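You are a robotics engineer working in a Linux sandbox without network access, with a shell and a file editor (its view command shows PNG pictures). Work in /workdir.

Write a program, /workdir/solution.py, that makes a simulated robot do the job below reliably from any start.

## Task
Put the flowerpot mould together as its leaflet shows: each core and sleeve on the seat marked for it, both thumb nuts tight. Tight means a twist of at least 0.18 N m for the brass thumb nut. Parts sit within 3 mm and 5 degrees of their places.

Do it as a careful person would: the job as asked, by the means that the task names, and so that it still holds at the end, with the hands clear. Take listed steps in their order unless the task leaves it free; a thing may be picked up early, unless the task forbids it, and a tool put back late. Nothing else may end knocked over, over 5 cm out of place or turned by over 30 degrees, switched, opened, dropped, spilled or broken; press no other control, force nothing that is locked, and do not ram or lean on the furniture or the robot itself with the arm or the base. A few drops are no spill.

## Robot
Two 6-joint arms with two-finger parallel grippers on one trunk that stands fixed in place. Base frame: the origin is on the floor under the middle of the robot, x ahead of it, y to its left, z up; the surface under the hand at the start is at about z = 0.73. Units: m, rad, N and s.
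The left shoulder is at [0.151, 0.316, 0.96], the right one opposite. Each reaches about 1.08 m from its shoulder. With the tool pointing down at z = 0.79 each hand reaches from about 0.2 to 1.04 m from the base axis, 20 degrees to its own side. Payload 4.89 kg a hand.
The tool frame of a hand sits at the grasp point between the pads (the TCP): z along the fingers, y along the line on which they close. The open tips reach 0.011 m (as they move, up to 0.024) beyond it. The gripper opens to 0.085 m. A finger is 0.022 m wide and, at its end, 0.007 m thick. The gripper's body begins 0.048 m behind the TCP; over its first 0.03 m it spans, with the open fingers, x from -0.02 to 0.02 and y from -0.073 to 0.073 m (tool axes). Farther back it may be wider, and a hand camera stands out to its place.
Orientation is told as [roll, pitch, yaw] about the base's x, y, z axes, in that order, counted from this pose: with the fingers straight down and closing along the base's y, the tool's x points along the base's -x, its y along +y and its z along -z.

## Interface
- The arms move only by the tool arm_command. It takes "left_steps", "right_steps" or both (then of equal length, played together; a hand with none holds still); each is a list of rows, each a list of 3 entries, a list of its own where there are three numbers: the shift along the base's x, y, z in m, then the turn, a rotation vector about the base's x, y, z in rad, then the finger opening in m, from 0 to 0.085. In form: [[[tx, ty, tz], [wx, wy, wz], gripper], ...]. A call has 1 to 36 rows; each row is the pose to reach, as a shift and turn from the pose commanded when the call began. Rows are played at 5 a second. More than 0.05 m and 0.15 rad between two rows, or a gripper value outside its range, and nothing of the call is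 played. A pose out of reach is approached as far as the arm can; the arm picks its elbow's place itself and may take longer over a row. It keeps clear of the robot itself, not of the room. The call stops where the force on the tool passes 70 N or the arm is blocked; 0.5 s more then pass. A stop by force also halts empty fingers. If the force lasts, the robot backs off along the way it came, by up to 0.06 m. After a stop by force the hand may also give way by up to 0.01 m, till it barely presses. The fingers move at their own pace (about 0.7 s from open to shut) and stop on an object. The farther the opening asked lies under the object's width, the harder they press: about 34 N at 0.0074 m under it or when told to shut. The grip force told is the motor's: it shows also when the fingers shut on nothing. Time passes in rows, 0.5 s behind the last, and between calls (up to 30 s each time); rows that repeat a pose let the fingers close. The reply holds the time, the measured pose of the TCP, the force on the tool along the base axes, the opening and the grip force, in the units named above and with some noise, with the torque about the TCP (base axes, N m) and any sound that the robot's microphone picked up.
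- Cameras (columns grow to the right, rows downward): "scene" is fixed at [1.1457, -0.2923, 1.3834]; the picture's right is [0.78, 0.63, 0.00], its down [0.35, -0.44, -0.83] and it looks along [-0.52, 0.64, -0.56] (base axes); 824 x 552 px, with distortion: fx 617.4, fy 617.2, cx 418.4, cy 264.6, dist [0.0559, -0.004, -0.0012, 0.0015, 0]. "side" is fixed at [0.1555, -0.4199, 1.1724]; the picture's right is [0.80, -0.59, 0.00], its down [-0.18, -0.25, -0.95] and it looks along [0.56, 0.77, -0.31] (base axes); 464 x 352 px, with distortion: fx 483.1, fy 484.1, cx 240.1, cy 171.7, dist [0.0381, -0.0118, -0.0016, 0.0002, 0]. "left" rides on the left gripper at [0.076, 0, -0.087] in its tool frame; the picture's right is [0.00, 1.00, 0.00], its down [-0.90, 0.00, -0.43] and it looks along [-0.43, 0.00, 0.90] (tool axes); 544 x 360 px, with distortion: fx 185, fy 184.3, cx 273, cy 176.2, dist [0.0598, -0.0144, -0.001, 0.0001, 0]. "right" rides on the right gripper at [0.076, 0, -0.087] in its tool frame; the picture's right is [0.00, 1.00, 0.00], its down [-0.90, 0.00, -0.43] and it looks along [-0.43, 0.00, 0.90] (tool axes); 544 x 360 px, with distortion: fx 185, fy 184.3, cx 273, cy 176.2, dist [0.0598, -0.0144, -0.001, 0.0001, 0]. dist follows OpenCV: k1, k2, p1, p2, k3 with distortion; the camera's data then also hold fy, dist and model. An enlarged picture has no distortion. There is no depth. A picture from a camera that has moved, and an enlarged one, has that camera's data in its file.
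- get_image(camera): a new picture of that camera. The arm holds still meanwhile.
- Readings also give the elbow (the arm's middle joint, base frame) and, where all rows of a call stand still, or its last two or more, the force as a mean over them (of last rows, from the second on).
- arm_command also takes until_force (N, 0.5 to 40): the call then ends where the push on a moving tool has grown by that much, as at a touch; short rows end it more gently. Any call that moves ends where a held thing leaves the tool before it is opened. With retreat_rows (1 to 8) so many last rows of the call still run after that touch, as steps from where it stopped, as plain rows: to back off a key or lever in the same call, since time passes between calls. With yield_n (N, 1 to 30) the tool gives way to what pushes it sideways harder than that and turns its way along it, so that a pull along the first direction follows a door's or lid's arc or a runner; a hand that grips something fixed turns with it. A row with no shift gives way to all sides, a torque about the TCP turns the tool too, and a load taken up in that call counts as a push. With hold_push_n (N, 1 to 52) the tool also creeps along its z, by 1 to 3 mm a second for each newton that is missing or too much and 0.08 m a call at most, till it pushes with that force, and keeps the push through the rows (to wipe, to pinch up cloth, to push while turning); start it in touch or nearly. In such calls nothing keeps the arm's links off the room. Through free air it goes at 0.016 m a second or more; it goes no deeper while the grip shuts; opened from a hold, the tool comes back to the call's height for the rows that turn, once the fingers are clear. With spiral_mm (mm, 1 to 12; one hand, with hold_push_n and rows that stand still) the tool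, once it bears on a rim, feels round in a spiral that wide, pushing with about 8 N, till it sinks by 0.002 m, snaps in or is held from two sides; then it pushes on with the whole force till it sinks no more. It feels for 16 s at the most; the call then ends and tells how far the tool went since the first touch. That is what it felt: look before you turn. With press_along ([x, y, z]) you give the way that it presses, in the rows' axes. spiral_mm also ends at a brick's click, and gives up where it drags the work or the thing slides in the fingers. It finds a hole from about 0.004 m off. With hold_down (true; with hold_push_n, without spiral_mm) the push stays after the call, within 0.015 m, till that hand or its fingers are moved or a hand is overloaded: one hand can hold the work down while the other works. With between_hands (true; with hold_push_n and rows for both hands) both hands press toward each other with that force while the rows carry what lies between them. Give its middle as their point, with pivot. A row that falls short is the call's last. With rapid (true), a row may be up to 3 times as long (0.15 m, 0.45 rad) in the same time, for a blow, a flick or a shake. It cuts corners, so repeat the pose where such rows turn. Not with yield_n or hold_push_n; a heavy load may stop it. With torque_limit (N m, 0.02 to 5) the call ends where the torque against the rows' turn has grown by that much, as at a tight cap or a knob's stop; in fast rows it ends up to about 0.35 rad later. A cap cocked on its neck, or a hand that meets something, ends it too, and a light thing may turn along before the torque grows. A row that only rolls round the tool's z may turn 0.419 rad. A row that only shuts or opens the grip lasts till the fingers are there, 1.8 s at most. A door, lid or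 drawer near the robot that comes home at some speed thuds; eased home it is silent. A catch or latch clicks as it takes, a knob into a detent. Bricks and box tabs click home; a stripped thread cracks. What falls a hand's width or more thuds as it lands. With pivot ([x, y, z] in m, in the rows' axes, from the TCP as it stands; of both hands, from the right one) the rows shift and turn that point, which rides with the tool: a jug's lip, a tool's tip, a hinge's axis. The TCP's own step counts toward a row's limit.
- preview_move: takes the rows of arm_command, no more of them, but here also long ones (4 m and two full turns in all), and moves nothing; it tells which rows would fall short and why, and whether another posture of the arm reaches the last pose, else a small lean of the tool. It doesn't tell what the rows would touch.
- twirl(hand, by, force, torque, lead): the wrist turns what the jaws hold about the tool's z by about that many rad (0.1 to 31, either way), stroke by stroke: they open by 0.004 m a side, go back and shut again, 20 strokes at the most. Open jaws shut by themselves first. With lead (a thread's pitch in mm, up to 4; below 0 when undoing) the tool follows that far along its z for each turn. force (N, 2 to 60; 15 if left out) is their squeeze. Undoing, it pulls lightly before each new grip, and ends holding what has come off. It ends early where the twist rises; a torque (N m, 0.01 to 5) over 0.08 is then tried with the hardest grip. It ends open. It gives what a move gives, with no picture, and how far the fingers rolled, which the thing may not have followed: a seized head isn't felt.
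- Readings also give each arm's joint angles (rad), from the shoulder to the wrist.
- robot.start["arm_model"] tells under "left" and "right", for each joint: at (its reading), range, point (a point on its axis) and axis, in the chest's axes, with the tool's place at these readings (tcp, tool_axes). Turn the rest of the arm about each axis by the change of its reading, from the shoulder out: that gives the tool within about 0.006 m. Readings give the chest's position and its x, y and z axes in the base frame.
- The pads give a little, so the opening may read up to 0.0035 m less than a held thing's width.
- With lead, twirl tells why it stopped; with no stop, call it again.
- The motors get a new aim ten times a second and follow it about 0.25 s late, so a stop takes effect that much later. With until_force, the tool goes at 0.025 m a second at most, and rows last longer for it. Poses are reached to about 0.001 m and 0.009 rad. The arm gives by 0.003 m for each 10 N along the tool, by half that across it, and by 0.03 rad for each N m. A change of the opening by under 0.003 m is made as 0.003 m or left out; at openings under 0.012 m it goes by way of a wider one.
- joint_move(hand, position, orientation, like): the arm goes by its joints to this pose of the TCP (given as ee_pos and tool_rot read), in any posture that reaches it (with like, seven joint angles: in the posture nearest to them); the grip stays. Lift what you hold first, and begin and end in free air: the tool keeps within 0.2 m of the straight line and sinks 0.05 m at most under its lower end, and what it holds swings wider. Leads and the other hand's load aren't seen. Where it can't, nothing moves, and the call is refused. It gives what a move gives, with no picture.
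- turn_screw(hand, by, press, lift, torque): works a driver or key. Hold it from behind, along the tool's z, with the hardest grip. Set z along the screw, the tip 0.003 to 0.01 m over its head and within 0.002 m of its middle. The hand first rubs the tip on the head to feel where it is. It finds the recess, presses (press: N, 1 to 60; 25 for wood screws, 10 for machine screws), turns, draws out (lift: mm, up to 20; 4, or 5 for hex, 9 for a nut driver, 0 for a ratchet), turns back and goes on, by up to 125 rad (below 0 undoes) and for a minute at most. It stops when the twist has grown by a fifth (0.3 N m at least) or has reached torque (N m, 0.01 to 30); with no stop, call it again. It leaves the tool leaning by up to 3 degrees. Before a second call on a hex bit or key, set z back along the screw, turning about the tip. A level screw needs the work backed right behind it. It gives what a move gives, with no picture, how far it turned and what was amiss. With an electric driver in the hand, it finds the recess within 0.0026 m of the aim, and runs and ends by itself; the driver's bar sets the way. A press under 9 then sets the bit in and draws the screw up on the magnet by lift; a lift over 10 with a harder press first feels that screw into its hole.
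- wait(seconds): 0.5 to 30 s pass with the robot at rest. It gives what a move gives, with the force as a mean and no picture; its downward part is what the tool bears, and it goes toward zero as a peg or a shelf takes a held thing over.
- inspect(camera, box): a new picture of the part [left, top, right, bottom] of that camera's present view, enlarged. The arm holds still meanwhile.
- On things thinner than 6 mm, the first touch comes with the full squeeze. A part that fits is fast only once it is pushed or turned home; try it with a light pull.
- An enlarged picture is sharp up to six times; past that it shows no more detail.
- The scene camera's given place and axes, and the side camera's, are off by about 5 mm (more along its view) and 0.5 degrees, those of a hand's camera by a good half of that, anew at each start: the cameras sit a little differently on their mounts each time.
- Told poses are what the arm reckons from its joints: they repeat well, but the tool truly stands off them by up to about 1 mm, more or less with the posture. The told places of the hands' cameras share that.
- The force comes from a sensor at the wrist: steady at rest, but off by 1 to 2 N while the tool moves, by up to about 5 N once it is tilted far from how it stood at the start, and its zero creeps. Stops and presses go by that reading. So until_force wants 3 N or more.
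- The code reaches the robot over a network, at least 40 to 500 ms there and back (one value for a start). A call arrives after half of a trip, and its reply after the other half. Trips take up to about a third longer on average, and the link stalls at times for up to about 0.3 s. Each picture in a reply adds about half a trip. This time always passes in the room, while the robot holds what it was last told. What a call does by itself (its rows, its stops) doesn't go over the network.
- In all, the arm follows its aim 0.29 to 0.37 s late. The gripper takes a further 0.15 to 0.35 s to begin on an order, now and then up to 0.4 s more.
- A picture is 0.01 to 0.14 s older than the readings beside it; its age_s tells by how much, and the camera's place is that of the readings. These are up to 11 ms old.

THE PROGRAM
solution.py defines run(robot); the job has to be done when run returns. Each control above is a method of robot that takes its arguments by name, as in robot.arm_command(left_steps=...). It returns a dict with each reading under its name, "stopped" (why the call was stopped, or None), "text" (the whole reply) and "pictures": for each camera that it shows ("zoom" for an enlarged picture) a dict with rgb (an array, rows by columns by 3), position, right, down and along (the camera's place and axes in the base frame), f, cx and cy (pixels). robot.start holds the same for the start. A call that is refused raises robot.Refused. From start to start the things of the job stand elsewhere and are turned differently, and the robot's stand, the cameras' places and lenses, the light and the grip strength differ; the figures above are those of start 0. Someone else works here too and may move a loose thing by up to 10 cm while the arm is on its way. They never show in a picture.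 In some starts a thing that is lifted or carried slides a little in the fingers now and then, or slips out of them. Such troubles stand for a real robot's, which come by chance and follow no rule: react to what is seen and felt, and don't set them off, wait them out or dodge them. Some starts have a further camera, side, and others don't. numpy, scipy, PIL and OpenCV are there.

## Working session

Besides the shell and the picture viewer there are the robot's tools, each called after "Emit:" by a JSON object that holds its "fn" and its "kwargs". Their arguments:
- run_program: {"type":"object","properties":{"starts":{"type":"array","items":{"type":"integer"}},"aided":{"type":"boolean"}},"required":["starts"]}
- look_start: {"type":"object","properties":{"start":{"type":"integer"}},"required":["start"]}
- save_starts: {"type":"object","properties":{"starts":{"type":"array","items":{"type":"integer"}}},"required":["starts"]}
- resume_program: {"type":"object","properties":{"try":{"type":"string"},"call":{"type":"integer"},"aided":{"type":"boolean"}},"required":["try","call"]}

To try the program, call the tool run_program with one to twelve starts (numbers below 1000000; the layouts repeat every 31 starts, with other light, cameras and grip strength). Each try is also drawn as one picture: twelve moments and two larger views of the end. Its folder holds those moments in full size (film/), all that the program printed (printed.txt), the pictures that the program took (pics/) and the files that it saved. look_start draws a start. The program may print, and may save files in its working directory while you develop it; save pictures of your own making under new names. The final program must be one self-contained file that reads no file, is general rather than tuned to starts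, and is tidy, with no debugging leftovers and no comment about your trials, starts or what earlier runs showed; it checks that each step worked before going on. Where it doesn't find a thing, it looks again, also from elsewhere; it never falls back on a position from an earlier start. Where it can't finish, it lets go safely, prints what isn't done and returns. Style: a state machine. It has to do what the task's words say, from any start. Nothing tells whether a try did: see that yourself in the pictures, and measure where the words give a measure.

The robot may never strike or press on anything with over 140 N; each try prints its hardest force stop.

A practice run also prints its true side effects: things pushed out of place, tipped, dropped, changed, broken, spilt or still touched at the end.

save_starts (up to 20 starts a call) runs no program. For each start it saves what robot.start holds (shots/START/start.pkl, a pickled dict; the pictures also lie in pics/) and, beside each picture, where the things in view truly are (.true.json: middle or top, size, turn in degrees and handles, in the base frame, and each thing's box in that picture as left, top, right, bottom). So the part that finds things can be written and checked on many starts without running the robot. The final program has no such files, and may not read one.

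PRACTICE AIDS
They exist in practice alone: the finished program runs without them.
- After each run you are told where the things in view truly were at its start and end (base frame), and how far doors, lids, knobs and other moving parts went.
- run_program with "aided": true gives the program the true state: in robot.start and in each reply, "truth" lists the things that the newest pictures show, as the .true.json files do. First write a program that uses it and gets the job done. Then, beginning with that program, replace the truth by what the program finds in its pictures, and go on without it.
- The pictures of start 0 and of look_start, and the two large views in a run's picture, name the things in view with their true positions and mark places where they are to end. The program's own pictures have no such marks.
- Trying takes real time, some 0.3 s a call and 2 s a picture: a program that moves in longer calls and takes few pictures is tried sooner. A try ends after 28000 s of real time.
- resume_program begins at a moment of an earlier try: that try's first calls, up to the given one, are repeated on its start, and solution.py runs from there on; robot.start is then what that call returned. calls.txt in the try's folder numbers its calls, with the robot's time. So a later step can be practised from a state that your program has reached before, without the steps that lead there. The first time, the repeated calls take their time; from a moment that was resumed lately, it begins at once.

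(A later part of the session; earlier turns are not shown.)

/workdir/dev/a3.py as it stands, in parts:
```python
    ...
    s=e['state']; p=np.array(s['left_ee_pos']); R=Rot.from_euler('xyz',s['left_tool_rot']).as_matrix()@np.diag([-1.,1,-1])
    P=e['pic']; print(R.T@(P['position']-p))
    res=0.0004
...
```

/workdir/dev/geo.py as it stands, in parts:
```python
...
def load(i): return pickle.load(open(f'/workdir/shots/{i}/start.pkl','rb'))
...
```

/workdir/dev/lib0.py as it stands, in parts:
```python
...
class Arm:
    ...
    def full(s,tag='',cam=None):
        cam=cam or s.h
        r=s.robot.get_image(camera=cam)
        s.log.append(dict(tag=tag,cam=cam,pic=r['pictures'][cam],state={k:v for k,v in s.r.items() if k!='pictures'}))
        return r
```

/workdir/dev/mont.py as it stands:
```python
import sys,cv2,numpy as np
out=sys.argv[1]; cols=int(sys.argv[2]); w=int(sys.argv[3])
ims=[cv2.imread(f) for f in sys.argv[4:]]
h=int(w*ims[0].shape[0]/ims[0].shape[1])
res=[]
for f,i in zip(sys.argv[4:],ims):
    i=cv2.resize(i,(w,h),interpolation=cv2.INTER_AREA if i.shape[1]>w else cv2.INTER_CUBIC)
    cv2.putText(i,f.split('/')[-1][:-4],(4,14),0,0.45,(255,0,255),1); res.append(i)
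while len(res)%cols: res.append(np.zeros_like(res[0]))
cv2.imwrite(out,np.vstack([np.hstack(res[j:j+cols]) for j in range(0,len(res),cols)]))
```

Emit:
{"fn": "run_program", "kwargs": {"starts": [0,2,3,5,9,10], "aided": true}}

```text
start 0: the program ran to its end; ended at 29 s after 23 calls; force stops 0; side effects: none; picture: runs/007_start0/film.png
truly, at the start (base frame, m): small brass core middle [0.733, 0.45, 0.748], turned -90.0 degrees; yellow mould sleeve middle [0.915, 0.234, 0.747], turned 130.0 degrees; white pouring cup middle [0.678, 0.155, 0.745], turned -90.0 degrees; medium brass core middle [0.788, 0.45, 0.749], turned -90.0 degrees; red mould sleeve middle [0.569, 0.302, 0.747], turned -121.0 degrees; white pouring cup middle [0.733, 0.155, 0.745], turned -90.0 degrees; large brass core middle [0.678, 0.45, 0.751], turned -90.0 degrees; blue mould sleeve middle [0.847, 0.093, 0.747], turned -160.0 degrees; white pouring cup middle [0.788, 0.155, 0.745], turned -90.0 degrees; black clamp bar middle [0.857, 0.395, 0.735], turned -78.0 degrees; steel spacer middle [0.643, 0.07, 0.747], turned -71.0 degrees; steel spacer middle [0.518, 0.304, 0.747], turned -160.0 degrees; brass thumb nut middle [0.592, 0.388, 0.737], turned -166.0 degrees; brass thumb nut middle [0.955, 0.541, 0.737], turned 67.0 degrees; green door panel middle [0.685, -0.015, 0.789], turned -90.0 degrees; glazed wall pane middle [0.725, -0.015, 0.789], turned -90.0 degrees
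truly, at the end (base frame, m): small brass core middle [0.733, 0.45, 0.748], turned -90.0 degrees; yellow mould sleeve middle [0.915, 0.234, 0.747], turned 130.0 degrees; white pouring cup middle [0.678, 0.155, 0.745], turned -90.0 degrees; medium brass core middle [0.788, 0.45, 0.749], turned -90.0 degrees; red mould sleeve middle [0.569, 0.302, 0.747], turned -121.0 degrees; white pouring cup middle [0.733, 0.155, 0.745], turned -90.0 degrees; large brass core middle [0.678, 0.45, 0.751], turned -90.0 degrees; blue mould sleeve middle [0.847, 0.093, 0.747], turned -160.0 degrees; white pouring cup middle [0.788, 0.155, 0.745], turned -90.0 degrees; black clamp bar middle [0.857, 0.395, 0.735], turned -78.0 degrees; steel spacer middle [0.643, 0.07, 0.747], turned -71.0 degrees; steel spacer middle [0.518, 0.304, 0.747], turned -160.0 degrees; brass thumb nut middle [0.592, 0.388, 0.737], turned -166.0 degrees; brass thumb nut middle [0.955, 0.541, 0.737], turned 67.0 degrees; mould leaflet middle [1.058, 0.277, 0.863], turned -90.0 degrees; grooved white post middle [0.867, 0.024, 0.801], turned -90.0 degrees
go [ 0.45 -0.35  1.08] err [-0.4  0.3  0.2] [0.002 0.    0.004] None F [2.2, -0.1, 1.3] op 0.0852 0.0 [] 4.5 t 2.6
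go [0.62 0.33 1.05] err [ 0.1 -0.1 -0.7] [ 0.0018  0.003  -0.0039] None F [-2.3, -0.1, 1.0] op 0.0852 0.0 [] 4.7 t 5.3
go [0.7459 0.305  0.8784] err [ 0.  -0.2  0.9] [-0.0038 -0.003   0.0032] None F [-1.0, 0.2, 0.0] op 0.0852 0.1 [] 4.0 t 7.8
go [0.7193 0.2283 0.8624] err [ 0.   1.  -0.2] [ 0.0016 -0.0057  0.0013] None F [0.4, 1.5, 0.0] op 0.0852 0.0 [] 6.0 t 11.2
go [0.6616 0.305  0.882 ] err [-0.2 -0.3 -0.2] [-0.0048  0.001  -0.0055] None F [0.5, 0.3, -0.6] op 0.0852 0.0 [] 6.5 t 14.7
go [0.6984 0.311  0.8866] err [ 0.2 -0.3 -0.3] [-0.0009  0.0021  0.005 ] None F [-0.7, -0.6, 0.5] op 0.0852 0.0 [] 6.6 t 18.2
go [0.657  0.3297 0.8784] err [0.7 0.2 0.4] [-0.0011  0.0018 -0.0066] None F [0.4, 1.3, -0.5] op 0.0852 0.0 [] 5.3 t 21.1
go [0.6163 0.305  0.9984] err [-0.5 -0.  -0.5] [-0.0019 -0.005   0.0036] None F [-1.7, -0.2, 1.3] op 0.0852 0.1 [] 8.3 t 26.3
go [0.8007 0.305  1.002 ] err [-0.1 -0.2 -0.2] [ 0.002   0.008  -0.0004] None F [-1.1, -0.2, 0.4] op 0.0852 0.2 [] 3.8 t 28.6

start 2: the program ran to its end; ended at 31 s after 23 calls; force stops 0; side effects: none; picture: runs/007_start2/film.png
truly, at the start (base frame, m): small brass core middle [0.533, 0.6, 0.748], turned -90.0 degrees; yellow mould sleeve middle [0.714, 0.499, 0.747], turned 139.0 degrees; white pouring cup middle [0.478, 0.305, 0.745], turned -90.0 degrees; medium brass core middle [0.588, 0.6, 0.749], turned -90.0 degrees; red mould sleeve middle [0.566, 0.425, 0.747], turned 173.0 degrees; white pouring cup middle [0.533, 0.305, 0.745], turned -90.0 degrees; large brass core middle [0.478, 0.6, 0.751], turned -90.0 degrees; blue mould sleeve middle [0.71, 0.352, 0.747], turned 88.0 degrees; white pouring cup middle [0.588, 0.305, 0.745], turned -90.0 degrees; black clamp bar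 middle [0.643, 0.454, 0.735], turned -98.0 degrees; steel spacer middle [0.737, 0.577, 0.747], turned 112.0 degrees; steel spacer middle [0.652, 0.304, 0.747], turned 92.0 degrees; brass thumb nut middle [0.394, 0.45, 0.737], turned -14.0 degrees; brass thumb nut middle [0.632, 0.632, 0.737], turned -18.0 degrees; glazed wall pane middle [0.561, 0.135, 0.789], turned -90.0 degrees; glazed wall pane middle [0.525, 0.135, 0.789], turned -90.0 degrees
truly, at the end (base frame, m): small brass core middle [0.533, 0.6, 0.748], turned -90.0 degrees; yellow mould sleeve middle [0.714, 0.499, 0.747], turned 139.0 degrees; white pouring cup middle [0.478, 0.305, 0.745], turned -90.0 degrees; medium brass core middle [0.588, 0.6, 0.749], turned -90.0 degrees; red mould sleeve middle [0.566, 0.425, 0.747], turned 173.0 degrees; white pouring cup middle [0.533, 0.305, 0.745], turned -90.0 degrees; large brass core middle [0.478, 0.6, 0.751], turned -90.0 degrees; blue mould sleeve middle [0.71, 0.352, 0.747], turned 88.0 degrees; white pouring cup middle [0.588, 0.305, 0.745], turned -90.0 degrees; black clamp bar middle [0.643, 0.454, 0.735], turned -98.0 degrees; steel spacer middle [0.737, 0.577, 0.747], turned 112.0 degrees; steel spacer middle [0.652, 0.304, 0.747], turned 92.0 degrees; brass thumb nut middle [0.394, 0.45, 0.737], turned -14.0 degrees; brass thumb nut middle [0.632, 0.632, 0.737], turned -18.0 degrees; mould leaflet middle [0.884, 0.445, 0.863], turned -90.0 degrees; grooved white post middle [0.667, 0.174, 0.801], turned -90.0 degrees
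go [ 0.45 -0.35  1.08] err [-0.1  0.5  0.2] [0.002 0.    0.   ] None F [0.2, 1.2, 0.1] op 0.0852 0.0 [] 4.8 t 2.5
go [0.62 0.33 1.05] err [0.1 0.8 1. ] [-0.0027 -0.002  -0.0047] None F [-0.3, -1.9, -0.9] op 0.0852 0.0 [] 6.0 t 6.0
go [0.5459 0.455  0.8784] err [ 0.  -0.7 -0.7] [0.0048 0.     0.0075] None F [-0.2, -1.3, -0.5] op 0.0852 0.1 [] 5.4 t 9.3
go [0.5193 0.3783 0.8624] err [-0.3 -0.5  0.5] [-0.0011  0.0041 -0.0034] None F [1.9, 0.4, -0.5] op 0.0852 0.0 [] 5.5 t 12.7
go [0.4616 0.455  0.882 ] err [ 0.3  0.  -1. ] [-0.    -0.     0.003] None F [0.9, 1.2, 0.7] op 0.0852 0.2 [] 6.0 t 16.2
go [0.4984 0.461  0.8866] err [0.3 0.  0.3] [-0.005   0.0004 -0.001 ] None F [0.0, 0.0, -0.5] op 0.0852 0.0 [] 5.6 t 19.7
go [0.457  0.4797 0.8784] err [ 0.  -0.1  0.2] [ 0.0003  0.008  -0.0022] None F [0.5, 1.1, 0.8] op 0.0852 0.1 [] 5.2 t 22.6
go [0.4163 0.455  0.9984] err [-0.6  0.2 -0. ] [-0.0038 -0.002   0.0032] None F [-0.1, -1.1, -0.9] op 0.0852 0.0 [] 10.2 t 27.7
go [0.6007 0.455  1.002 ] err [ 0.6 -0.6 -0.3] [0.    0.008 0.   ] None F [0.3, -1.0, -1.1] op 0.0852 0.0 [] 3.8 t 30.0

start 3: the program ran to its end; ended at 28 s after 23 calls; force stops 0; side effects: none; picture: runs/007_start3/film.png
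truly, at the start (base frame, m): small brass core middle [0.633, 0.5, 0.748], turned -90.0 degrees; yellow mould sleeve middle [0.688, 0.356, 0.747], turned 153.0 degrees; white pouring cup middle [0.578, 0.205, 0.745], turned -90.0 degrees; medium brass core middle [0.688, 0.5, 0.749], turned -90.0 degrees; red mould sleeve middle [0.768, 0.494, 0.747], turned -7.0 degrees; white pouring cup middle [0.633, 0.205, 0.745], turned -90.0 degrees; large brass core middle [0.578, 0.5, 0.751], turned -90.0 degrees; blue mould sleeve middle [0.76, 0.168, 0.747], turned -47.0 degrees; white pouring cup middle [0.688, 0.205, 0.745], turned -90.0 degrees; black clamp bar middle [0.445, 0.289, 0.735], turned 28.0 degrees; steel spacer middle [0.7, 0.421, 0.747], turned -75.0 degrees; steel spacer middle [0.637, 0.422, 0.747], turned -170.0 degrees; brass thumb nut middle [0.606, 0.58, 0.737], turned -52.0 degrees; brass thumb nut middle [0.778, 0.576, 0.737], turned -144.0 degrees; green door panel middle [0.585, 0.035, 0.789], turned -90.0 degrees; glazed wall pane middle [0.625, 0.035, 0.789], turned -90.0 degrees
truly, at the end (base frame, m): small brass core middle [0.633, 0.5, 0.748], turned -90.0 degrees; yellow mould sleeve middle [0.688, 0.356, 0.747], turned 153.0 degrees; white pouring cup middle [0.578, 0.205, 0.745], turned -90.0 degrees; medium brass core middle [0.688, 0.5, 0.749], turned -90.0 degrees; red mould sleeve middle [0.768, 0.494, 0.747], turned -7.0 degrees; white pouring cup middle [0.633, 0.205, 0.745], turned -90.0 degrees; large brass core middle [0.578, 0.5, 0.751], turned -90.0 degrees; blue mould sleeve middle [0.76, 0.168, 0.747], turned -47.0 degrees; white pouring cup middle [0.688, 0.205, 0.745], turned -90.0 degrees; black clamp bar middle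 [0.445, 0.289, 0.735], turned 28.0 degrees; steel spacer middle [0.7, 0.421, 0.747], turned -75.0 degrees; steel spacer middle [0.637, 0.422, 0.747], turned -170.0 degrees; brass thumb nut middle [0.606, 0.58, 0.737], turned -52.0 degrees; brass thumb nut middle [0.778, 0.576, 0.737], turned -144.0 degrees; mould leaflet middle [0.965, 0.35, 0.863], turned -88.0 degrees; grooved white post middle [0.767, 0.074, 0.801], turned -90.0 degrees
go [ 0.45 -0.35  1.08] err [-0.2  0.1  0. ] [0.002 0.    0.   ] None F [-0.2, 0.1, -0.2] op 0.0853 0.1 [] 5.7 t 3.0
go [0.62 0.33 1.05] err [-0.5 -0.4 -0.1] [ 0.0018 -0.     -0.0019] None F [0.3, 0.6, 1.7] op 0.0853 0.2 [] 4.2 t 5.3
go [0.6459 0.355  0.8784] err [ 0.4  0.2 -0. ] [ 0.0038  0.004  -0.0012] None F [-0.3, 0.7, 1.1] op 0.0853 0.1 [] 3.4 t 7.5
go [0.6193 0.2783 0.8624] err [0.3 0.1 0.3] [-0.004   0.0069  0.0027] None F [1.4, 0.5, -1.5] op 0.0853 0.1 [] 5.4 t 10.7
go [0.5616 0.355  0.882 ] err [-0.9  0.1 -0.7] [ 0.0019 -0.004   0.0036] None F [0.5, 0.4, -1.9] op 0.0853 0.1 [] 5.4 t 14.1
go [0.5984 0.361  0.8866] err [0.6 0.2 0.3] [-0.0001 -0.002   0.003 ] None F [0.1, -0.6, -0.2] op 0.0853 0.0 [] 6.4 t 17.5
go [0.557  0.3797 0.8784] err [ 0.2 -0.3  0.1] [-0.0037 -0.0024 -0.0016] None F [1.1, 0.4, -0.3] op 0.0853 0.0 [] 5.5 t 20.3
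go [0.5163 0.355  0.9984] err [-0.6  0.3 -0.1] [-0.    -0.002 -0.003] None F [1.1, 0.4, 1.3] op 0.0853 0.0 [] 10.1 t 25.4
go [0.7007 0.355  1.002 ] err [ 0.2 -0.7  0.4] [ 0.002   0.004  -0.0044] None F [0.4, -0.5, 0.5] op 0.0853 0.1 [] 3.1 t 27.5

start 5: the program ran to its end; ended at 29 s after 23 calls; force stops 0; side effects: none; picture: runs/007_start5/film.png
truly, at the start (base frame, m): small brass core middle [0.633, 0.5, 0.748], turned -90.0 degrees; yellow mould sleeve middle [0.576, 0.575, 0.747], turned -59.0 degrees; white pouring cup middle [0.578, 0.205, 0.745], turned -90.0 degrees; medium brass core middle [0.688, 0.5, 0.749], turned -90.0 degrees; red mould sleeve middle [0.527, 0.371, 0.747], turned 8.0 degrees; white pouring cup middle [0.633, 0.205, 0.745], turned -90.0 degrees; large brass core middle [0.578, 0.5, 0.751], turned -90.0 degrees; blue mould sleeve middle [0.681, 0.267, 0.747], turned 150.0 degrees; white pouring cup middle [0.688, 0.205, 0.745], turned -90.0 degrees; black clamp bar middle [0.74, 0.389, 0.735], turned -132.0 degrees; steel spacer middle [0.577, 0.152, 0.747], turned 8.0 degrees; steel spacer middle [0.644, 0.156, 0.747], turned -23.0 degrees; brass thumb nut middle [0.78, 0.538, 0.737], turned 85.0 degrees; brass thumb nut middle [0.69, 0.591, 0.737], turned -47.0 degrees; green door panel middle [0.585, 0.035, 0.789], turned -90.0 degrees; glazed wall pane middle [0.625, 0.035, 0.789], turned -90.0 degrees
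truly, at the end (base frame, m): small brass core middle [0.633, 0.5, 0.748], turned -90.0 degrees; yellow mould sleeve middle [0.576, 0.575, 0.747], turned -59.0 degrees; white pouring cup middle [0.578, 0.205, 0.745], turned -90.0 degrees; medium brass core middle [0.688, 0.5, 0.749], turned -90.0 degrees; red mould sleeve middle [0.527, 0.371, 0.747], turned 8.0 degrees; white pouring cup middle [0.633, 0.205, 0.745], turned -90.0 degrees; large brass core middle [0.578, 0.5, 0.751], turned -90.0 degrees; blue mould sleeve middle [0.681, 0.267, 0.747], turned 150.0 degrees; white pouring cup middle [0.688, 0.205, 0.745], turned -90.0 degrees; black clamp bar middle [0.74, 0.389, 0.735], turned -132.0 degrees; steel spacer middle [0.577, 0.152, 0.747], turned 8.0 degrees; steel spacer middle [0.644, 0.156, 0.747], turned -23.0 degrees; brass thumb nut middle [0.78, 0.538, 0.737], turned 85.0 degrees; brass thumb nut middle [0.69, 0.591, 0.737], turned -47.0 degrees; mould leaflet middle [0.948, 0.355, 0.863], turned -92.0 degrees; grooved white post middle [0.767, 0.074, 0.801], turned -90.0 degrees
go [ 0.45 -0.35  1.08] err [-0.7  0.2 -0.3] [ 0.002 -0.002  0.   ] None F [0.1, 0.8, -0.2] op 0.0853 0.1 [] 5.0 t 2.8
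go [0.62 0.33 1.05] err [-0.6  0.  -0.7] [-0.0027  0.001  -0.0017] None F [0.2, 1.7, -0.1] op 0.0853 0.0 [] 5.1 t 5.5
go [0.6459 0.355  0.8784] err [0.9 0.2 0.3] [ 0.    -0.002  0.002] None F [0.2, 0.6, 0.6] op 0.0853 0.0 [] 3.3 t 7.8
go [0.6193 0.2783 0.8624] err [-0.8 -0.3  0.4] [-0.0015 -0.0022 -0.003 ] None F [0.0, 0.3, -0.2] op 0.0853 0.1 [] 5.4 t 11.1
go [0.5616 0.355  0.882 ] err [0.1 0.5 0.5] [-0.0038  0.007   0.0018] None F [0.7, -1.8, 0.5] op 0.0853 0.0 [] 5.8 t 14.6
go [0.5984 0.361  0.8866] err [ 0.2 -0.7 -0.7] [0.0032 0.0028 0.003 ] None F [0.1, 0.2, 0.4] op 0.0853 0.0 [] 6.3 t 18.1
go [0.557  0.3797 0.8784] err [-0.1 -0.7 -0.1] [-0.0027 -0.0007 -0.0006] None F [0.9, -1.3, 0.1] op 0.0853 0.1 [] 5.0 t 21.1
go [0.5163 0.355  0.9984] err [-0.1  0.4 -0. ] [-0.     0.    -0.005] None F [0.4, 1.1, -0.2] op 0.0853 0.1 [] 8.7 t 26.2
go [0.7007 0.355  1.002 ] err [ 0.3  0.5 -0.2] [-0.002  -0.001   0.0044] None F [0.3, 0.3, 0.3] op 0.0853 0.0 [] 3.7 t 28.5

start 9: the program ran to its end; ended at 29 s after 23 calls; force stops 0; side effects: none; picture: runs/007_start9/film.png
truly, at the start (base frame, m): small brass core middle [0.583, 0.5, 0.748], turned -90.0 degrees; yellow mould sleeve middle [0.407, 0.268, 0.747], turned 76.0 degrees; white pouring cup middle [0.528, 0.205, 0.745], turned -90.0 degrees; medium brass core middle [0.638, 0.5, 0.749], turned -90.0 degrees; red mould sleeve middle [0.771, 0.251, 0.747], turned -41.0 degrees; white pouring cup middle [0.583, 0.205, 0.745], turned -90.0 degrees; large brass core middle [0.528, 0.5, 0.751], turned -90.0 degrees; blue mould sleeve middle [0.432, 0.405, 0.747], turned -64.0 degrees; white pouring cup middle [0.638, 0.205, 0.745], turned -90.0 degrees; black clamp bar middle [0.735,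 0.418, 0.735], turned -110.0 degrees; steel spacer middle [0.621, 0.327, 0.747], turned -61.0 degrees; steel spacer middle [0.73, 0.198, 0.747], turned 11.0 degrees; brass thumb nut middle [0.622, 0.276, 0.737], turned -155.0 degrees; brass thumb nut middle [0.601, 0.565, 0.737], turned -51.0 degrees; glazed wall pane middle [0.575, 0.035, 0.789], turned -90.0 degrees; green door panel middle [0.535, 0.035, 0.789], turned -90.0 degrees
truly, at the end (base frame, m): small brass core middle [0.583, 0.5, 0.748], turned -90.0 degrees; yellow mould sleeve middle [0.407, 0.268, 0.747], turned 76.0 degrees; white pouring cup middle [0.528, 0.205, 0.745], turned -90.0 degrees; medium brass core middle [0.638, 0.5, 0.749], turned -90.0 degrees; red mould sleeve middle [0.771, 0.251, 0.747], turned -41.0 degrees; white pouring cup middle [0.583, 0.205, 0.745], turned -90.0 degrees; large brass core middle [0.528, 0.5, 0.751], turned -90.0 degrees; blue mould sleeve middle [0.432, 0.405, 0.747], turned -64.0 degrees; white pouring cup middle [0.638, 0.205, 0.745], turned -90.0 degrees; black clamp bar middle [0.735, 0.418, 0.735], turned -110.0 degrees; steel spacer middle [0.621, 0.327, 0.747], turned -61.0 degrees; steel spacer middle [0.73, 0.198, 0.747], turned 11.0 degrees; brass thumb nut middle [0.622, 0.276, 0.737], turned -155.0 degrees; brass thumb nut middle [0.601, 0.565, 0.737], turned -51.0 degrees; mould leaflet middle [0.932, 0.317, 0.863], turned -91.0 degrees; grooved white post middle [0.717, 0.074, 0.801], turned -90.0 degrees
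go [ 0.45 -0.35  1.08] err [-0.1  0.2 -0.4] [ 0.002 -0.002  0.   ] None F [0.3, 0.3, -0.2] op 0.0851 0.0 [] 5.4 t 2.8
go [0.62 0.33 1.05] err [-0.8 -0.4  0.1] [ 0.     0.    -0.003] None F [0.3, 0.7, 0.6] op 0.0851 0.0 [] 4.7 t 5.3
go [0.5959 0.355  0.8784] err [0.6 0.1 0.1] [0.    0.    0.003] None F [0.2, 0.7, 1.4] op 0.0851 0.0 [] 3.7 t 7.6
go [0.5693 0.2783 0.8624] err [ 0.   0.1 -0.1] [-0.0019 -0.0005 -0.    ] None F [0.0, 0.7, 0.2] op 0.0851 0.0 [] 5.8 t 11.0
go [0.5116 0.355  0.882 ] err [0.2 0.4 0. ] [-0.0038  0.003  -0.0042] None F [-0.5, 0.5, 0.1] op 0.0851 0.0 [] 5.3 t 14.5
go [0.5484 0.361  0.8866] err [-0.3 -0.3 -0.1] [0.0022 0.0029 0.003 ] None F [-0.6, 0.3, 1.0] op 0.0851 0.0 [] 5.8 t 18.0
go [0.507  0.3797 0.8784] err [0.5 0.1 0.2] [ 0.0033 -0.002  -0.0018] None F [-0.3, 0.6, 0.0] op 0.0851 0.1 [] 5.6 t 20.9
go [0.4663 0.355  0.9984] err [-0.2  0.3  0.1] [ 0.0029 -0.002  -0.0009] None F [-0.1, 0.3, 0.2] op 0.0851 0.0 [] 8.8 t 26.1
go [0.6507 0.355  1.002 ] err [ 0.5 -0.5 -0.4] [0.    0.006 0.   ] None F [-0.1, 0.8, 0.7] op 0.0851 0.0 [] 4.1 t 28.4

start 10: the program ran to its end; ended at 29 s after 23 calls; force stops 0; side effects: none; picture: runs/007_start10/film.png
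truly, at the start (base frame, m): small brass core middle [0.683, 0.45, 0.748], turned -90.0 degrees; yellow mould sleeve middle [0.779, 0.082, 0.747], turned -106.0 degrees; white pouring cup middle [0.628, 0.155, 0.745], turned -90.0 degrees; medium brass core middle [0.738, 0.45, 0.749], turned -90.0 degrees; red mould sleeve middle [0.801, 0.42, 0.747], turned -163.0 degrees; white pouring cup middle [0.683, 0.155, 0.745], turned -90.0 degrees; large brass core middle [0.628, 0.45, 0.751], turned -90.0 degrees; blue mould sleeve middle [0.472, 0.125, 0.747], turned 173.0 degrees; white pouring cup middle [0.738, 0.155, 0.745], turned -90.0 degrees; black clamp bar middle [0.806, 0.273, 0.735], turned 93.0 degrees; steel spacer middle [0.721, 0.315, 0.747], turned -3.0 degrees; steel spacer middle [0.553, 0.22, 0.747], turned 32.0 degrees; brass thumb nut middle [0.801, 0.476, 0.737], turned -18.0 degrees; brass thumb nut middle [0.845, 0.541, 0.737], turned -90.0 degrees; green door panel middle [0.635, -0.015, 0.789], turned -90.0 degrees; glazed wall pane middle [0.675, -0.015, 0.789], turned -90.0 degrees
truly, at the end (base frame, m): small brass core middle [0.683, 0.45, 0.748], turned -90.0 degrees; yellow mould sleeve middle [0.779, 0.082, 0.747], turned -106.0 degrees; white pouring cup middle [0.628, 0.155, 0.745], turned -90.0 degrees; medium brass core middle [0.738, 0.45, 0.749], turned -90.0 degrees; red mould sleeve middle [0.801, 0.42, 0.747], turned -163.0 degrees; white pouring cup middle [0.683, 0.155, 0.745], turned -90.0 degrees; large brass core middle [0.628, 0.45, 0.751], turned -90.0 degrees; blue mould sleeve middle [0.472, 0.125, 0.747], turned 173.0 degrees; white pouring cup middle [0.738, 0.155, 0.745], turned -90.0 degrees; black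 clamp bar middle [0.806, 0.273, 0.735], turned 93.0 degrees; steel spacer middle [0.721, 0.315, 0.747], turned -3.0 degrees; steel spacer middle [0.553, 0.22, 0.747], turned 32.0 degrees; brass thumb nut middle [0.801, 0.476, 0.737], turned -18.0 degrees; brass thumb nut middle [0.845, 0.541, 0.737], turned -90.0 degrees; mould leaflet middle [0.997, 0.274, 0.863], turned -85.0 degrees; grooved white post middle [0.817, 0.024, 0.801], turned -90.0 degrees
go [ 0.45 -0.35  1.08] err [-0.2 -0.2 -0.2] [0.002 0.    0.   ] None F [0.7, -0.4, 0.8] op 0.0853 0.0 [] 5.6 t 3.0
go [0.62 0.33 1.05] err [-0.2  0.1  0.3] [ 0.0018  0.001  -0.0039] None F [-0.1, 0.2, 0.3] op 0.0853 0.0 [] 4.7 t 5.5
go [0.6959 0.305  0.8784] err [-0.1 -0.1 -0.4] [-0.0067  0.002   0.0001] None F [-0.4, 0.7, 0.6] op 0.0853 0.0 [] 3.8 t 7.8
go [0.6693 0.2283 0.8624] err [ 0.3 -0.2  0.1] [-0.0051 -0.0076 -0.0006] None F [-0.1, -0.2, 0.6] op 0.0853 0.0 [] 5.8 t 11.1
go [0.6116 0.305  0.882 ] err [0.1 0.3 0.2] [-0.0029 -0.      0.0021] None F [0.8, -1.1, -1.2] op 0.0853 0.0 [] 5.4 t 14.6
go [0.6484 0.311  0.8866] err [0.1 0.1 0.3] [-0.007   0.0005  0.001 ] None F [-0.3, -0.6, -0.4] op 0.0853 0.1 [] 5.7 t 18.1
go [0.607  0.3297 0.8784] err [-0.2  0.  -0.5] [ 0.0002  0.0022 -0.0013] None F [0.7, -0.8, -0.9] op 0.0853 0.1 [] 4.8 t 21.1
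go [0.5663 0.305  0.9984] err [-0.2 -0.3  0.3] [-0.0038 -0.005  -0.0038] None F [0.1, 0.0, -0.2] op 0.0853 0.1 [] 7.9 t 26.2
go [0.7507 0.305  1.002 ] err [-0.1  0.4 -0.5] [0.0029 0.008  0.0034] None F [-0.1, -0.3, 0.2] op 0.0853 0.1 [] 3.8 t 28.5
```

```bash
cd /workdir; ls runs; d=$(ls -d runs/*start10 | tail -1); python3 dev/mont.py dev/m.png 4 490 $(ls $d/pics/*.png | grep -v 000_)
```

```text
002_start1
004_start1
005_start1
006_start1
007_start0
007_start10
007_start2
007_start3
007_start5
007_start9
```

View /workdir/dev/m.png

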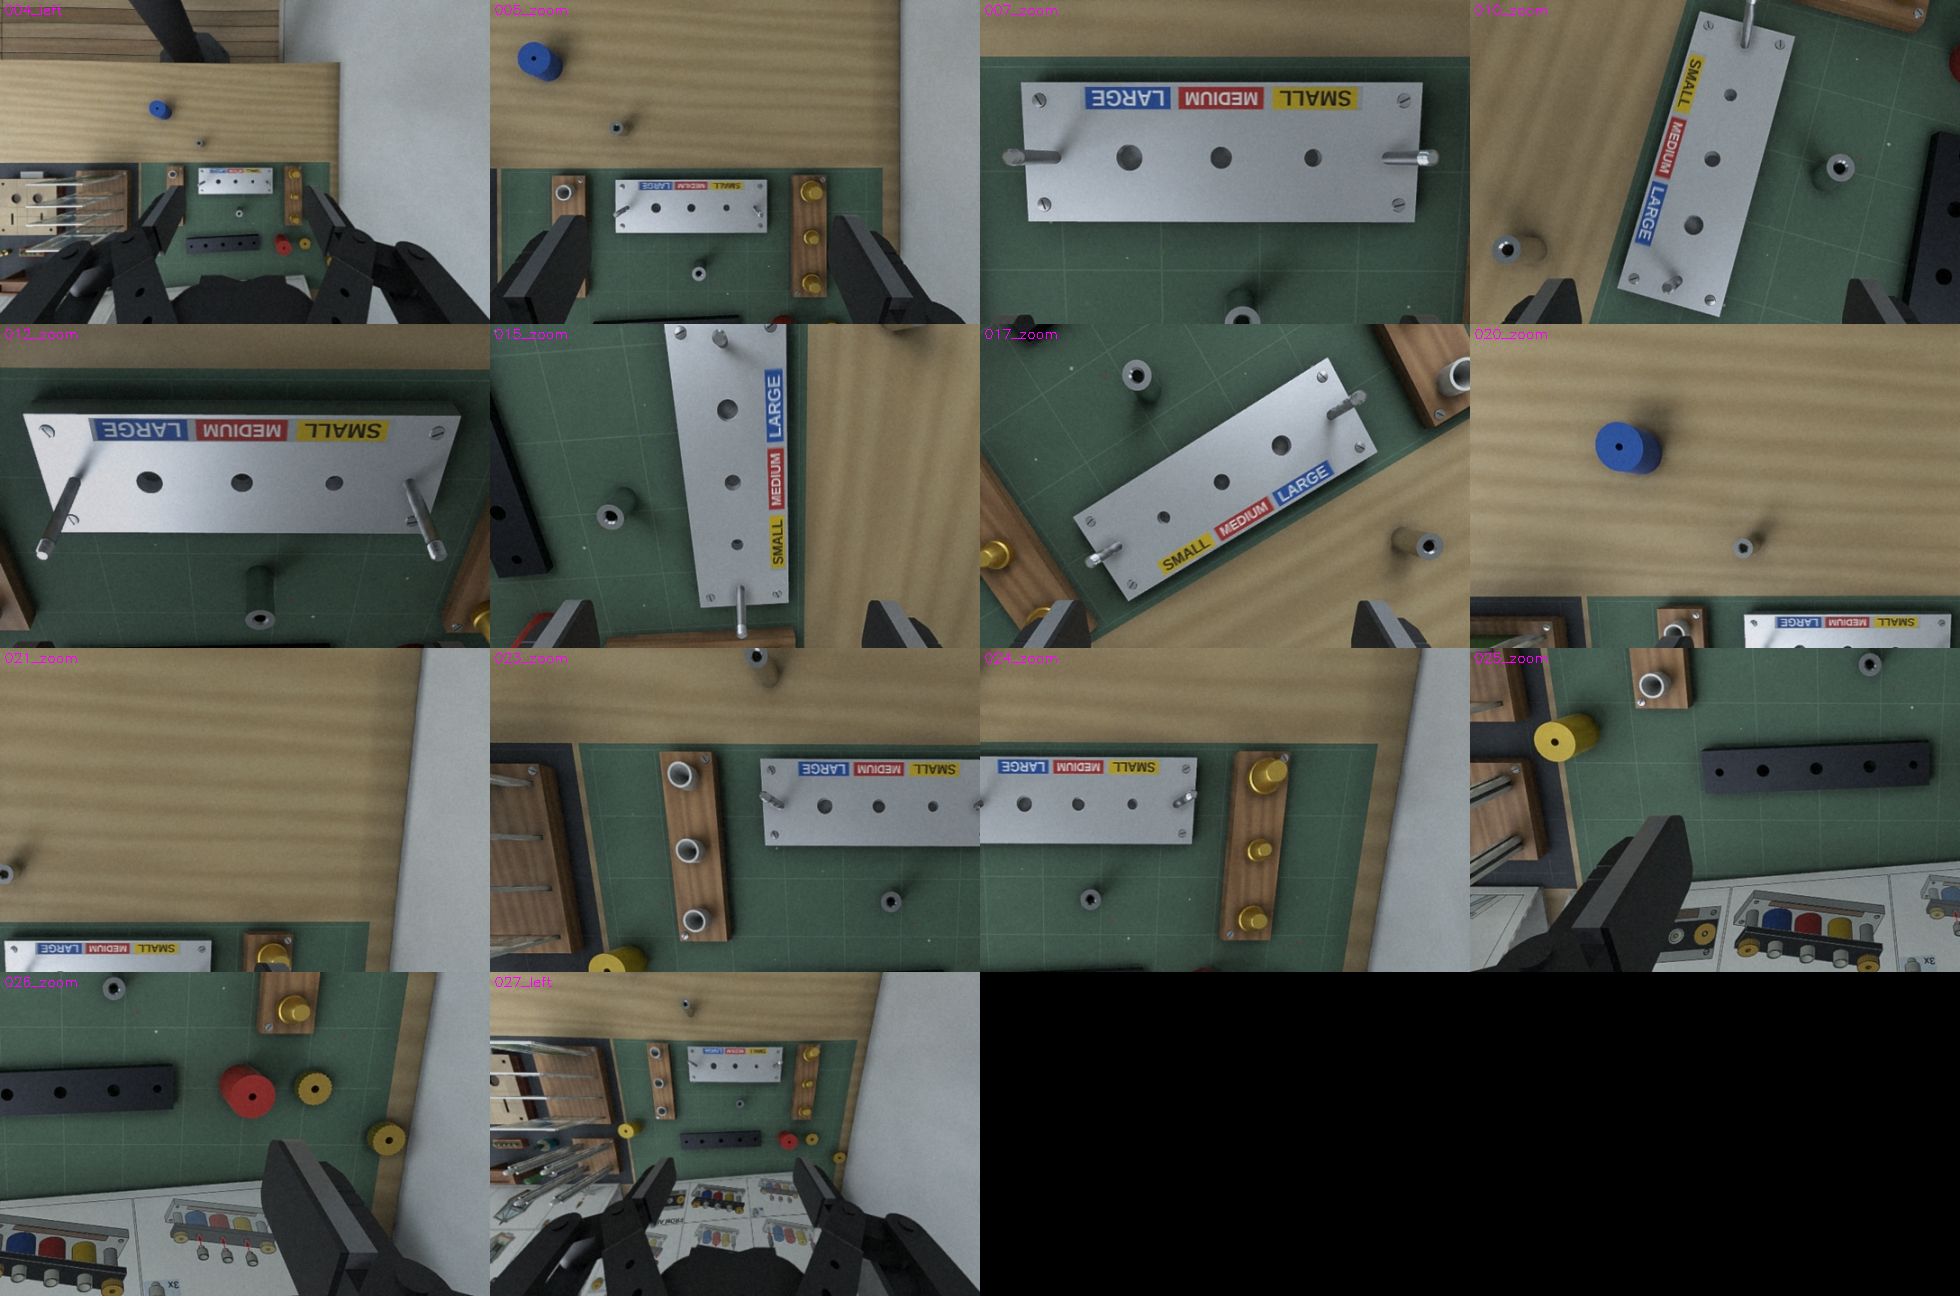

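```bash
mkdir -p /workdir/src; cd /workdir/src; cat > 10_head.py <<'E'
"""Puts the flowerpot mould together with the left arm and its hand camera.

The leaflet's order is kept: cores, sleeves, spacers, clamp bar, thumb nuts, pouring cups.
Lengths are in metres, angles in radians, forces in newtons.
"""
from dataclasses import dataclass, field, replace

import cv2
import numpy as np
from scipy.spatial.transform import Rotation

MM = 0.001
UP = np.array([0.0, 0.0, 1.0])


# ---------------------------------------------------------------- geometry

def turn(vector):
    return Rotation.from_rotvec(vector).as_matrix()


def rot_z(angle):
    c, s = np.cos(angle), np.sin(angle)
    return np.array([[c, -s, 0.0], [s, c, 0.0], [0.0, 0.0, 1.0]])


def wrap(angle, period=2 * np.pi):
    return (angle + period / 2) % period - period / 2


def unit(vectors):
    return vectors / np.maximum(np.linalg.norm(vectors, axis=-1, keepdims=True), 1e-12)


def flat_distance(a, b):
    return float(np.hypot(a[0] - b[0], a[1] - b[1]))


def circle(radius, z=0.0, centre=(0.0, 0.0), count=32):
    """Points of a level circle, each followed by its tangent."""
    a = (np.arange(count) + 0.5) * 2 * np.pi / count
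    return np.stack([centre[0] + radius * np.cos(a), centre[1] + radius * np.sin(a),
                     np.full(count, z), -np.sin(a), np.cos(a), 0 * a], 1)


def segment(a, b, count):
    """Points of a straight edge, short of its ends, each followed by its tangent."""
    a, b = np.asarray(a, float), np.asarray(b, float)
    share = ((np.arange(count) + 1) / (count + 1))[:, None]
    return np.hstack([a + share * (b - a), np.tile(unit(b - a), (count, 1))])


def rectangle(centre, half, z, step):
    corners = [(centre[0] + sx * half[0], centre[1] + sy * half[1], z)
               for sx, sy in ((-1, -1), (1, -1), (1, 1), (-1, 1))]
    return np.vstack([segment(a, b, max(3, int(flat_distance(a, b) / step)))
                      for a, b in zip(corners, corners[1:] + corners[:1])])


def moved(outline, axes, origin):
    return np.hstack([outline[:, :3] @ axes.T + origin, outline[:, 3:] @ axes.T])

E
cat > 20_view.py <<'E'

# ---------------------------------------------------------------- pictures

class View:
    """A picture and its camera; `mount` is the camera's shift and turn on its bracket."""

    def __init__(self, picture, mount=None):
        self.rgb = cv2.GaussianBlur(picture["rgb"].astype(np.float32), (0, 0), 0.7)
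        self.focal = np.array([picture["f"], picture.get("fy", picture["f"])])
        self.middle = np.array([picture["cx"], picture["cy"]])
        self.dist = picture.get("dist")
        u, _, v = np.linalg.svd(np.array([picture[k] for k in ("right", "down", "along")]))
        self.told = np.array(picture["position"], float), u @ v
        self.remount(np.zeros(6) if mount is None else mount)

    def remount(self, mount):
        position, axes = self.told
        self.position = position + axes.T @ mount[:3]
        self.axes = turn(mount[3:]) @ axes

    def project(self, points):
        local = (np.asarray(points, float) - self.position) @ self.axes.T
        xy = local[..., :2] / np.maximum(local[..., 2:], 1e-3)
        if self.dist is not None:
            k1, k2, p1, p2 = self.dist[:4]
            x, y = xy[..., 0], xy[..., 1]
            r2 = np.minimum(x * x + y * y, 4.0)
            k = 1 + k1 * r2 + k2 * r2 * r2
            xy = np.stack([x * k + 2 * p1 * x * y + p2 * (r2 + 2 * x * x),
                           y * k + p1 * (r2 + 2 * y * y) + 2 * p2 * x * y], -1)
        return xy * self.focal + self.middle

    def pixel_size(self, point):
        return max(float((np.asarray(point) - self.position) @ self.axes[2]), 0.02) / self.focal[0]

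    def inside(self, pixels, border=0.0):
        size = np.array(self.rgb.shape[1::-1]) - 1
        return np.all((pixels >= border) & (pixels <= size - border), -1)

    def sample(self, pixels, how=cv2.INTER_LINEAR):
        grid = pixels.reshape(len(pixels), -1, 2).astype(np.float32)
        found = cv2.remap(self.rgb, grid[..., 0], grid[..., 1], how, borderMode=cv2.BORDER_REPLICATE)
        return found.reshape(pixels.shape[:-1] + (3,))

    def colours(self, points):
        return self.sample(self.project(points))

    def ground(self, centre, half, step):
        """The level square round `centre` as seen from straight above, and its points."""
        ticks = np.arange(-round(half / step), round(half / step) + 1) * step
        x, y = np.meshgrid(ticks, ticks, indexing="ij")
        points = np.stack([x, y, 0 * x], -1) + centre
        pixels = self.project(points)
        return self.sample(pixels), points, self.inside(pixels)

    def edges(self, outline, reach):
        """The strongest colour step within `reach` of each outline point: pixel, normal, found."""
        pixels = self.project(outline[:, :3])
        along = unit(self.project(outline[:, :3] + 1e-4 * outline[:, 3:]) - pixels)
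        normal = np.stack([-along[:, 1], along[:, 0]], 1)
        reach = max(reach / self.pixel_size(outline[:, :3].mean(0)), 2.0)
        steps = np.arange(-np.ceil(2 * reach) - 2, np.ceil(2 * reach) + 3) * 0.5
        probes = (pixels[:, None, None] + steps[None, :, None, None] * normal[:, None, None]
                  + np.array([-1.0, 0.0, 1.0])[None, None, :, None] * along[:, None, None])
        profile = self.sample(probes, cv2.INTER_CUBIC).mean(2)
        slope = np.linalg.norm(profile[:, 2:] - profile[:, :-2], axis=2)
        steps = steps[2:-2]
        before, here, after = slope[:, :-2], slope[:, 1:-1], slope[:, 2:]
        level = profile[:, 2:-2].mean(2)
        peak = (here >= before) & (here >= after) & (here > 1.5 + 0.02 * level)
        best = np.argmax(peak * here / (level + 40) * np.exp(-0.5 * (steps / reach) ** 2), 1)
        row = np.arange(len(outline))
        a, b, c = before[row, best], here[row, best], after[row, best]
        offset = steps[best] + 0.5 * np.clip(0.5 * (a - c) / np.minimum(a - 2 * b + c, -1e-6), -1, 1)
        hits = pixels + offset[:, None] * normal
        return hits, normal, peak[row, best] & self.inside(hits, 2.5)


def solve(residuals, start, scale, stiffness, rounds=4):
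    """Robust Gauss-Newton; `stiffness` ties each unknown to zero change, per unit of residual."""
    x = np.array(start, float)
    tie = np.diag(np.broadcast_to(np.asarray(stiffness, float), x.shape) ** 2)
    for _ in range(rounds):
        r = residuals(x)
        slopes = np.stack([(residuals(x + 1e-6 * e) - r) / 1e-6 for e in np.eye(len(x))], 1)
        weighted = slopes / (1 + (r / scale) ** 2)[:, None]
        x -= np.linalg.solve(weighted.T @ slopes + tie, weighted.T @ r + tie @ (x - start))
    return x


def misses(view, outline, edges):
    hits, normal, found = edges
    return np.sum((view.project(outline[found, :3]) - hits[found]) * normal[found], 1)


def fit(view, outline_at, start, reaches, stiffness=1.0):
    """Moves an outline onto the picture's edges; gives its unknowns and which points lie on one."""
    x = np.array(start, float)
    for reach in reaches:
        outline = outline_at(x)
        pixel = view.pixel_size(outline[:, :3].mean(0))
        edges = view.edges(outline, reach)
        if edges[2].sum() < 2 * len(x):
            return x, np.zeros(len(outline), bool)
        x = solve(lambda y: misses(view, outline_at(y), edges), x, max(0.2 * reach / pixel, 0.4), stiffness)
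    on_edge = edges[2].copy()
    on_edge[edges[2]] = np.abs(misses(view, outline_at(x), edges)) < max(0.3 * MM / pixel, 0.8)
    return x, on_edge

E
cat > 30_plate.py <<'E'

# ---------------------------------------------------------------- the base plate
# Its frame: origin in the middle seat on the top face, y along the seats, the labels toward -x.

TABLE_GUESS = 0.73
PLATE_HEIGHT = 0.014
PLATE_MIDDLE, PLATE_HALF = (-0.002, 0.0), (0.032, 0.092)
SEAT_PITCH = 0.043
LABEL_X, LABEL_HALF = -0.027, (0.005, 0.0195)
STUD_Y, STUD_HEIGHT = 0.078, 0.052
SEATS = (SEAT_PITCH, 0.0, -SEAT_PITCH)
LABEL_COLOURS = ((200, 170, 40), (170, 50, 50), (45, 75, 150))
PLATE_OUTLINE = np.vstack(
    [rectangle(PLATE_MIDDLE, PLATE_HALF, 0.0, 4 * MM)]
    + [rectangle((LABEL_X, y), LABEL_HALF, 0.0, 3 * MM) for y in SEATS]
    + [circle(radius * MM, centre=(0.0, y), count=20) for y, radius in zip(SEATS, (4.0, 5.0, 6.0))])


def plate_outline(pose):
    return moved(PLATE_OUTLINE, rot_z(pose[3]), pose[:3])


def tinted(rgb):
    """Brightness and stressed colour differences, for matching under any light."""
    log = np.log(rgb + 15.0)
    return np.stack([0.6 * log.mean(-1), log[..., 0] - log[..., 1],
                     0.5 * (log[..., 0] + log[..., 1]) - log[..., 2]], -1).astype(np.float32)


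def plate_sketch(yaw, step):
    """How the plate looks from above, and which pixels of that count."""
    ticks = np.arange(-round(0.108 / step), round(0.108 / step) + 1) * step
    local = np.stack(np.meshgrid(ticks, ticks, indexing="ij"), -1) @ rot_z(yaw)[:2, :2]
    beyond = np.max(np.abs(local - PLATE_MIDDLE) - PLATE_HALF, -1)
    sketch = np.where(beyond[..., None] < 0, (165, 168, 172), (55, 72, 62)).astype(np.float32)
    for y, colour, radius in zip(SEATS, LABEL_COLOURS, (4 * MM, 5 * MM, 6 * MM)):
        sketch[np.all(np.abs(local - (LABEL_X, y)) < LABEL_HALF, -1)] = colour
        sketch[np.linalg.norm(local - (0.0, y), axis=-1) < radius] = 90
    sketch, used = tinted(cv2.GaussianBlur(sketch, (0, 0), 0.7)), beyond < 6 * MM
    return (sketch - sketch[used].mean(0)) * used[..., None], used.astype(np.float32)


def match_plate(view, centre, reach, yaws, step):
    """The plate's pose within `reach` of `centre` that matches best, and how well (up to 1)."""
    image, points, _ = view.ground(centre, reach + 0.108, step)
    image = tinted(image)
    best = (None, -1.0)
    for yaw in yaws:
        sketch, used = plate_sketch(yaw, step)
        spread = cv2.matchTemplate((image ** 2).sum(-1), used, cv2.TM_CCORR) - sum(
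            cv2.matchTemplate(image[..., k].copy(), used, cv2.TM_CCORR) ** 2 for k in range(3)) / used.sum()
        score = cv2.matchTemplate(image, sketch, cv2.TM_CCORR) / np.sqrt(
            np.maximum(spread, 1.0) * (sketch ** 2).sum())
        i, j = np.unravel_index(np.argmax(score), score.shape)
        if score[i, j] > best[1]:
            best = (np.append(points[i + len(used) // 2, j + len(used) // 2], yaw), float(score[i, j]))
    return best


def measure_plate(view, guess):
    """The plate's pose as this one view has it, and the share of its outline that is borne out."""
    pose, _ = match_plate(view, guess[:3], 0.025, [guess[3]], 1 * MM)
    pose, on_edge = fit(view, plate_outline, pose, np.array([3, 2.2, 1.5, 1, 0.8]) * MM, (20, 20, 20, 2))
    return pose, on_edge.mean()


def calibrate(views, poses):
    """The camera's mount and the plate's pose that agree with all views, and the median miss."""
    edges = [view.edges(plate_outline(pose), 1 * MM) for view, pose in zip(views, poses)]

    def residuals(x):
        outline = plate_outline(x[6:])
        for view in views:
            view.remount(x[:6])
        return np.concatenate([misses(view, outline, found) for view, found in zip(views, edges)])

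    x = np.append(np.zeros(6), np.median(poses, 0))
    for scale in (8.0, 2.0, 0.6):
        x = solve(residuals, x, scale, [100] * 3 + [50] * 3 + [1] * 4)
    return x[:6], x[6:], float(np.median(np.abs(residuals(x))))

E
cd ../dev; cat > t1.py <<'E'
import glob,pickle,time
exec(''.join(open(f).read() for f in sorted(glob.glob('/workdir/src/[123]*.py'))))
np.set_printoptions(suppress=True,linewidth=150)
res={}
for d in sorted(glob.glob('/workdir/runs/007_*')):
    log=pickle.load(open(d+'/log.pkl','rb'))
    v=View([e for e in log if e['tag']=='find'][1]['pic'])
    t=time.time()
    pose,sc=match_plate(v,np.array([0.59,0.36,0.744]),0.22,np.arange(60)*np.pi/30,0.003)
    t1=time.time()-t
    pose,sh=measure_plate(v,pose)
    views=[View(e['pic']) for e in log if e['tag']=='plate']
    ms=[measure_plate(w,pose) for w in views]
    mount,pl,err=calibrate(views,[m[0] for m in ms])
    print(d[-8:],round(sc,2),np.round(pose,4),round(sh,2),[round(float(m[1]),2) for m in ms],round(t1,1),round(time.time()-t,1))
    print('   ',np.round(mount*1000,1),np.round(pl*1000,1),round(err,2))
    for w in views:
        x,oe=fit(w,plate_outline,pl,[1*MM,0.8*MM]); print('       ',np.round((x-pl)*1000,2),end='')
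    print()
    res[d]=(mount,pl)
pickle.dump(res,open('cal7.pkl','wb'))
E
python3 t1.py
```

```text
7_start0 0.79 [0.6997 0.3036 0.7509 0.0049] 0.86 [0.99, 0.97, 0.98, 0.91, 0.99] 0.8 1.4
    [ 1.1 -1.4  6.2 -0.1 -1.3  6.7] [699.3 304.5 743.    7.9] 0.27
        [ 0.08  0.09 -0.32  0.24]        [-0.22  0.09 -0.15  0.64]        [-0.2   0.03  0.33  0.45]        [-0.07 -0.16  0.04 -0.82]        [ 0.1  -0.15  0.22 -0.21]
_start10 0.82 [ 0.6451  0.3028  0.7455 -0.0023] 0.84 [1.0, 0.99, 0.9, 0.91, 0.99] 0.8 1.3
    [1.2 0.1 0.6 3.8 0.5 0.7] [647.6 304.1 744.   -1.5] 0.16
        [0.01 0.18 0.05 0.65]        [-0.06 -0.16 -0.08  0.23]        [ 0.03 -0.06 -0.02 -0.74]        [-0.1  -0.2   0.08  0.05]        [ 0.09  0.11 -0.04 -0.33]
7_start2 0.88 [0.4969 0.4542 0.7386 0.0009] 0.83 [0.99, 0.99, 0.91, 0.93, 0.99] 0.6 0.9
    [-0.5 -1.  -6.6  2.8 -5.2  8.9] [496.8 455.8 743.7  10.2] 0.2
        [ 0.1  -0.14  0.12 -0.19]        [-0.08  0.    0.23 -0.4 ]        [ 0.11  0.11 -0.22  0.87]        [-0.18 -0.02  0.3   0.58]        [ 0.09 -0.05 -0.16 -0.46]
7_start3 0.85 [ 0.5978  0.3507  0.7493 -0.0046] 0.81 [0.99, 0.99, 0.95, 0.91, 0.99] 0.7 1.2
    [ 2.1 -0.3  4.2 -2.2 -5.1  1.9] [597.3 355.1 743.8  -3.2] 0.18
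        [-0.02  0.08 -0.1   0.02]        [ 0.02 -0.   -0.    0.26]        [-0.02 -0.12  0.02 -0.77]        [-0.02 -0.16  0.17  0.48]        [0.   0.11 0.09 0.24]
7_start5 0.83 [0.5974 0.3578 0.7495 0.0049] 0.85 [0.99, 0.99, 0.99, 0.9, 0.97] 0.8 1.2
    [-2.9 -1.4  4.   3.7 -3.9 -2.5] [597.7 357.  743.8  -1.2] 0.23
        [ 0.04  0.03 -0.04  0.18]        [-0.05  0.06  0.23  0.27]        [ 0.05 -0.02 -0.1  -0.74]        [ 0.03 -0.17  0.27 -0.36]        [-0.04 -0.1  -0.01  0.16]
7_start9 0.87 [ 0.5468  0.3532  0.7453 -0.0005] 0.81 [1.0, 0.99, 0.94, 0.91, 0.99] 0.8 1.3
    [ 0.6 -1.5  1.1  5.2 -1.3  0.6] [547.2 354.8 743.2  -0. ] 0.14
        [ 0.03  0.03 -0.13  0.23]        [-0.08  0.05 -0.03  0.37]        [-0.08  0.01  0.07 -0.39]        [ 0.02  0.03  0.13 -0.51]        [ 0.   -0.17  0.02  0.05]
```

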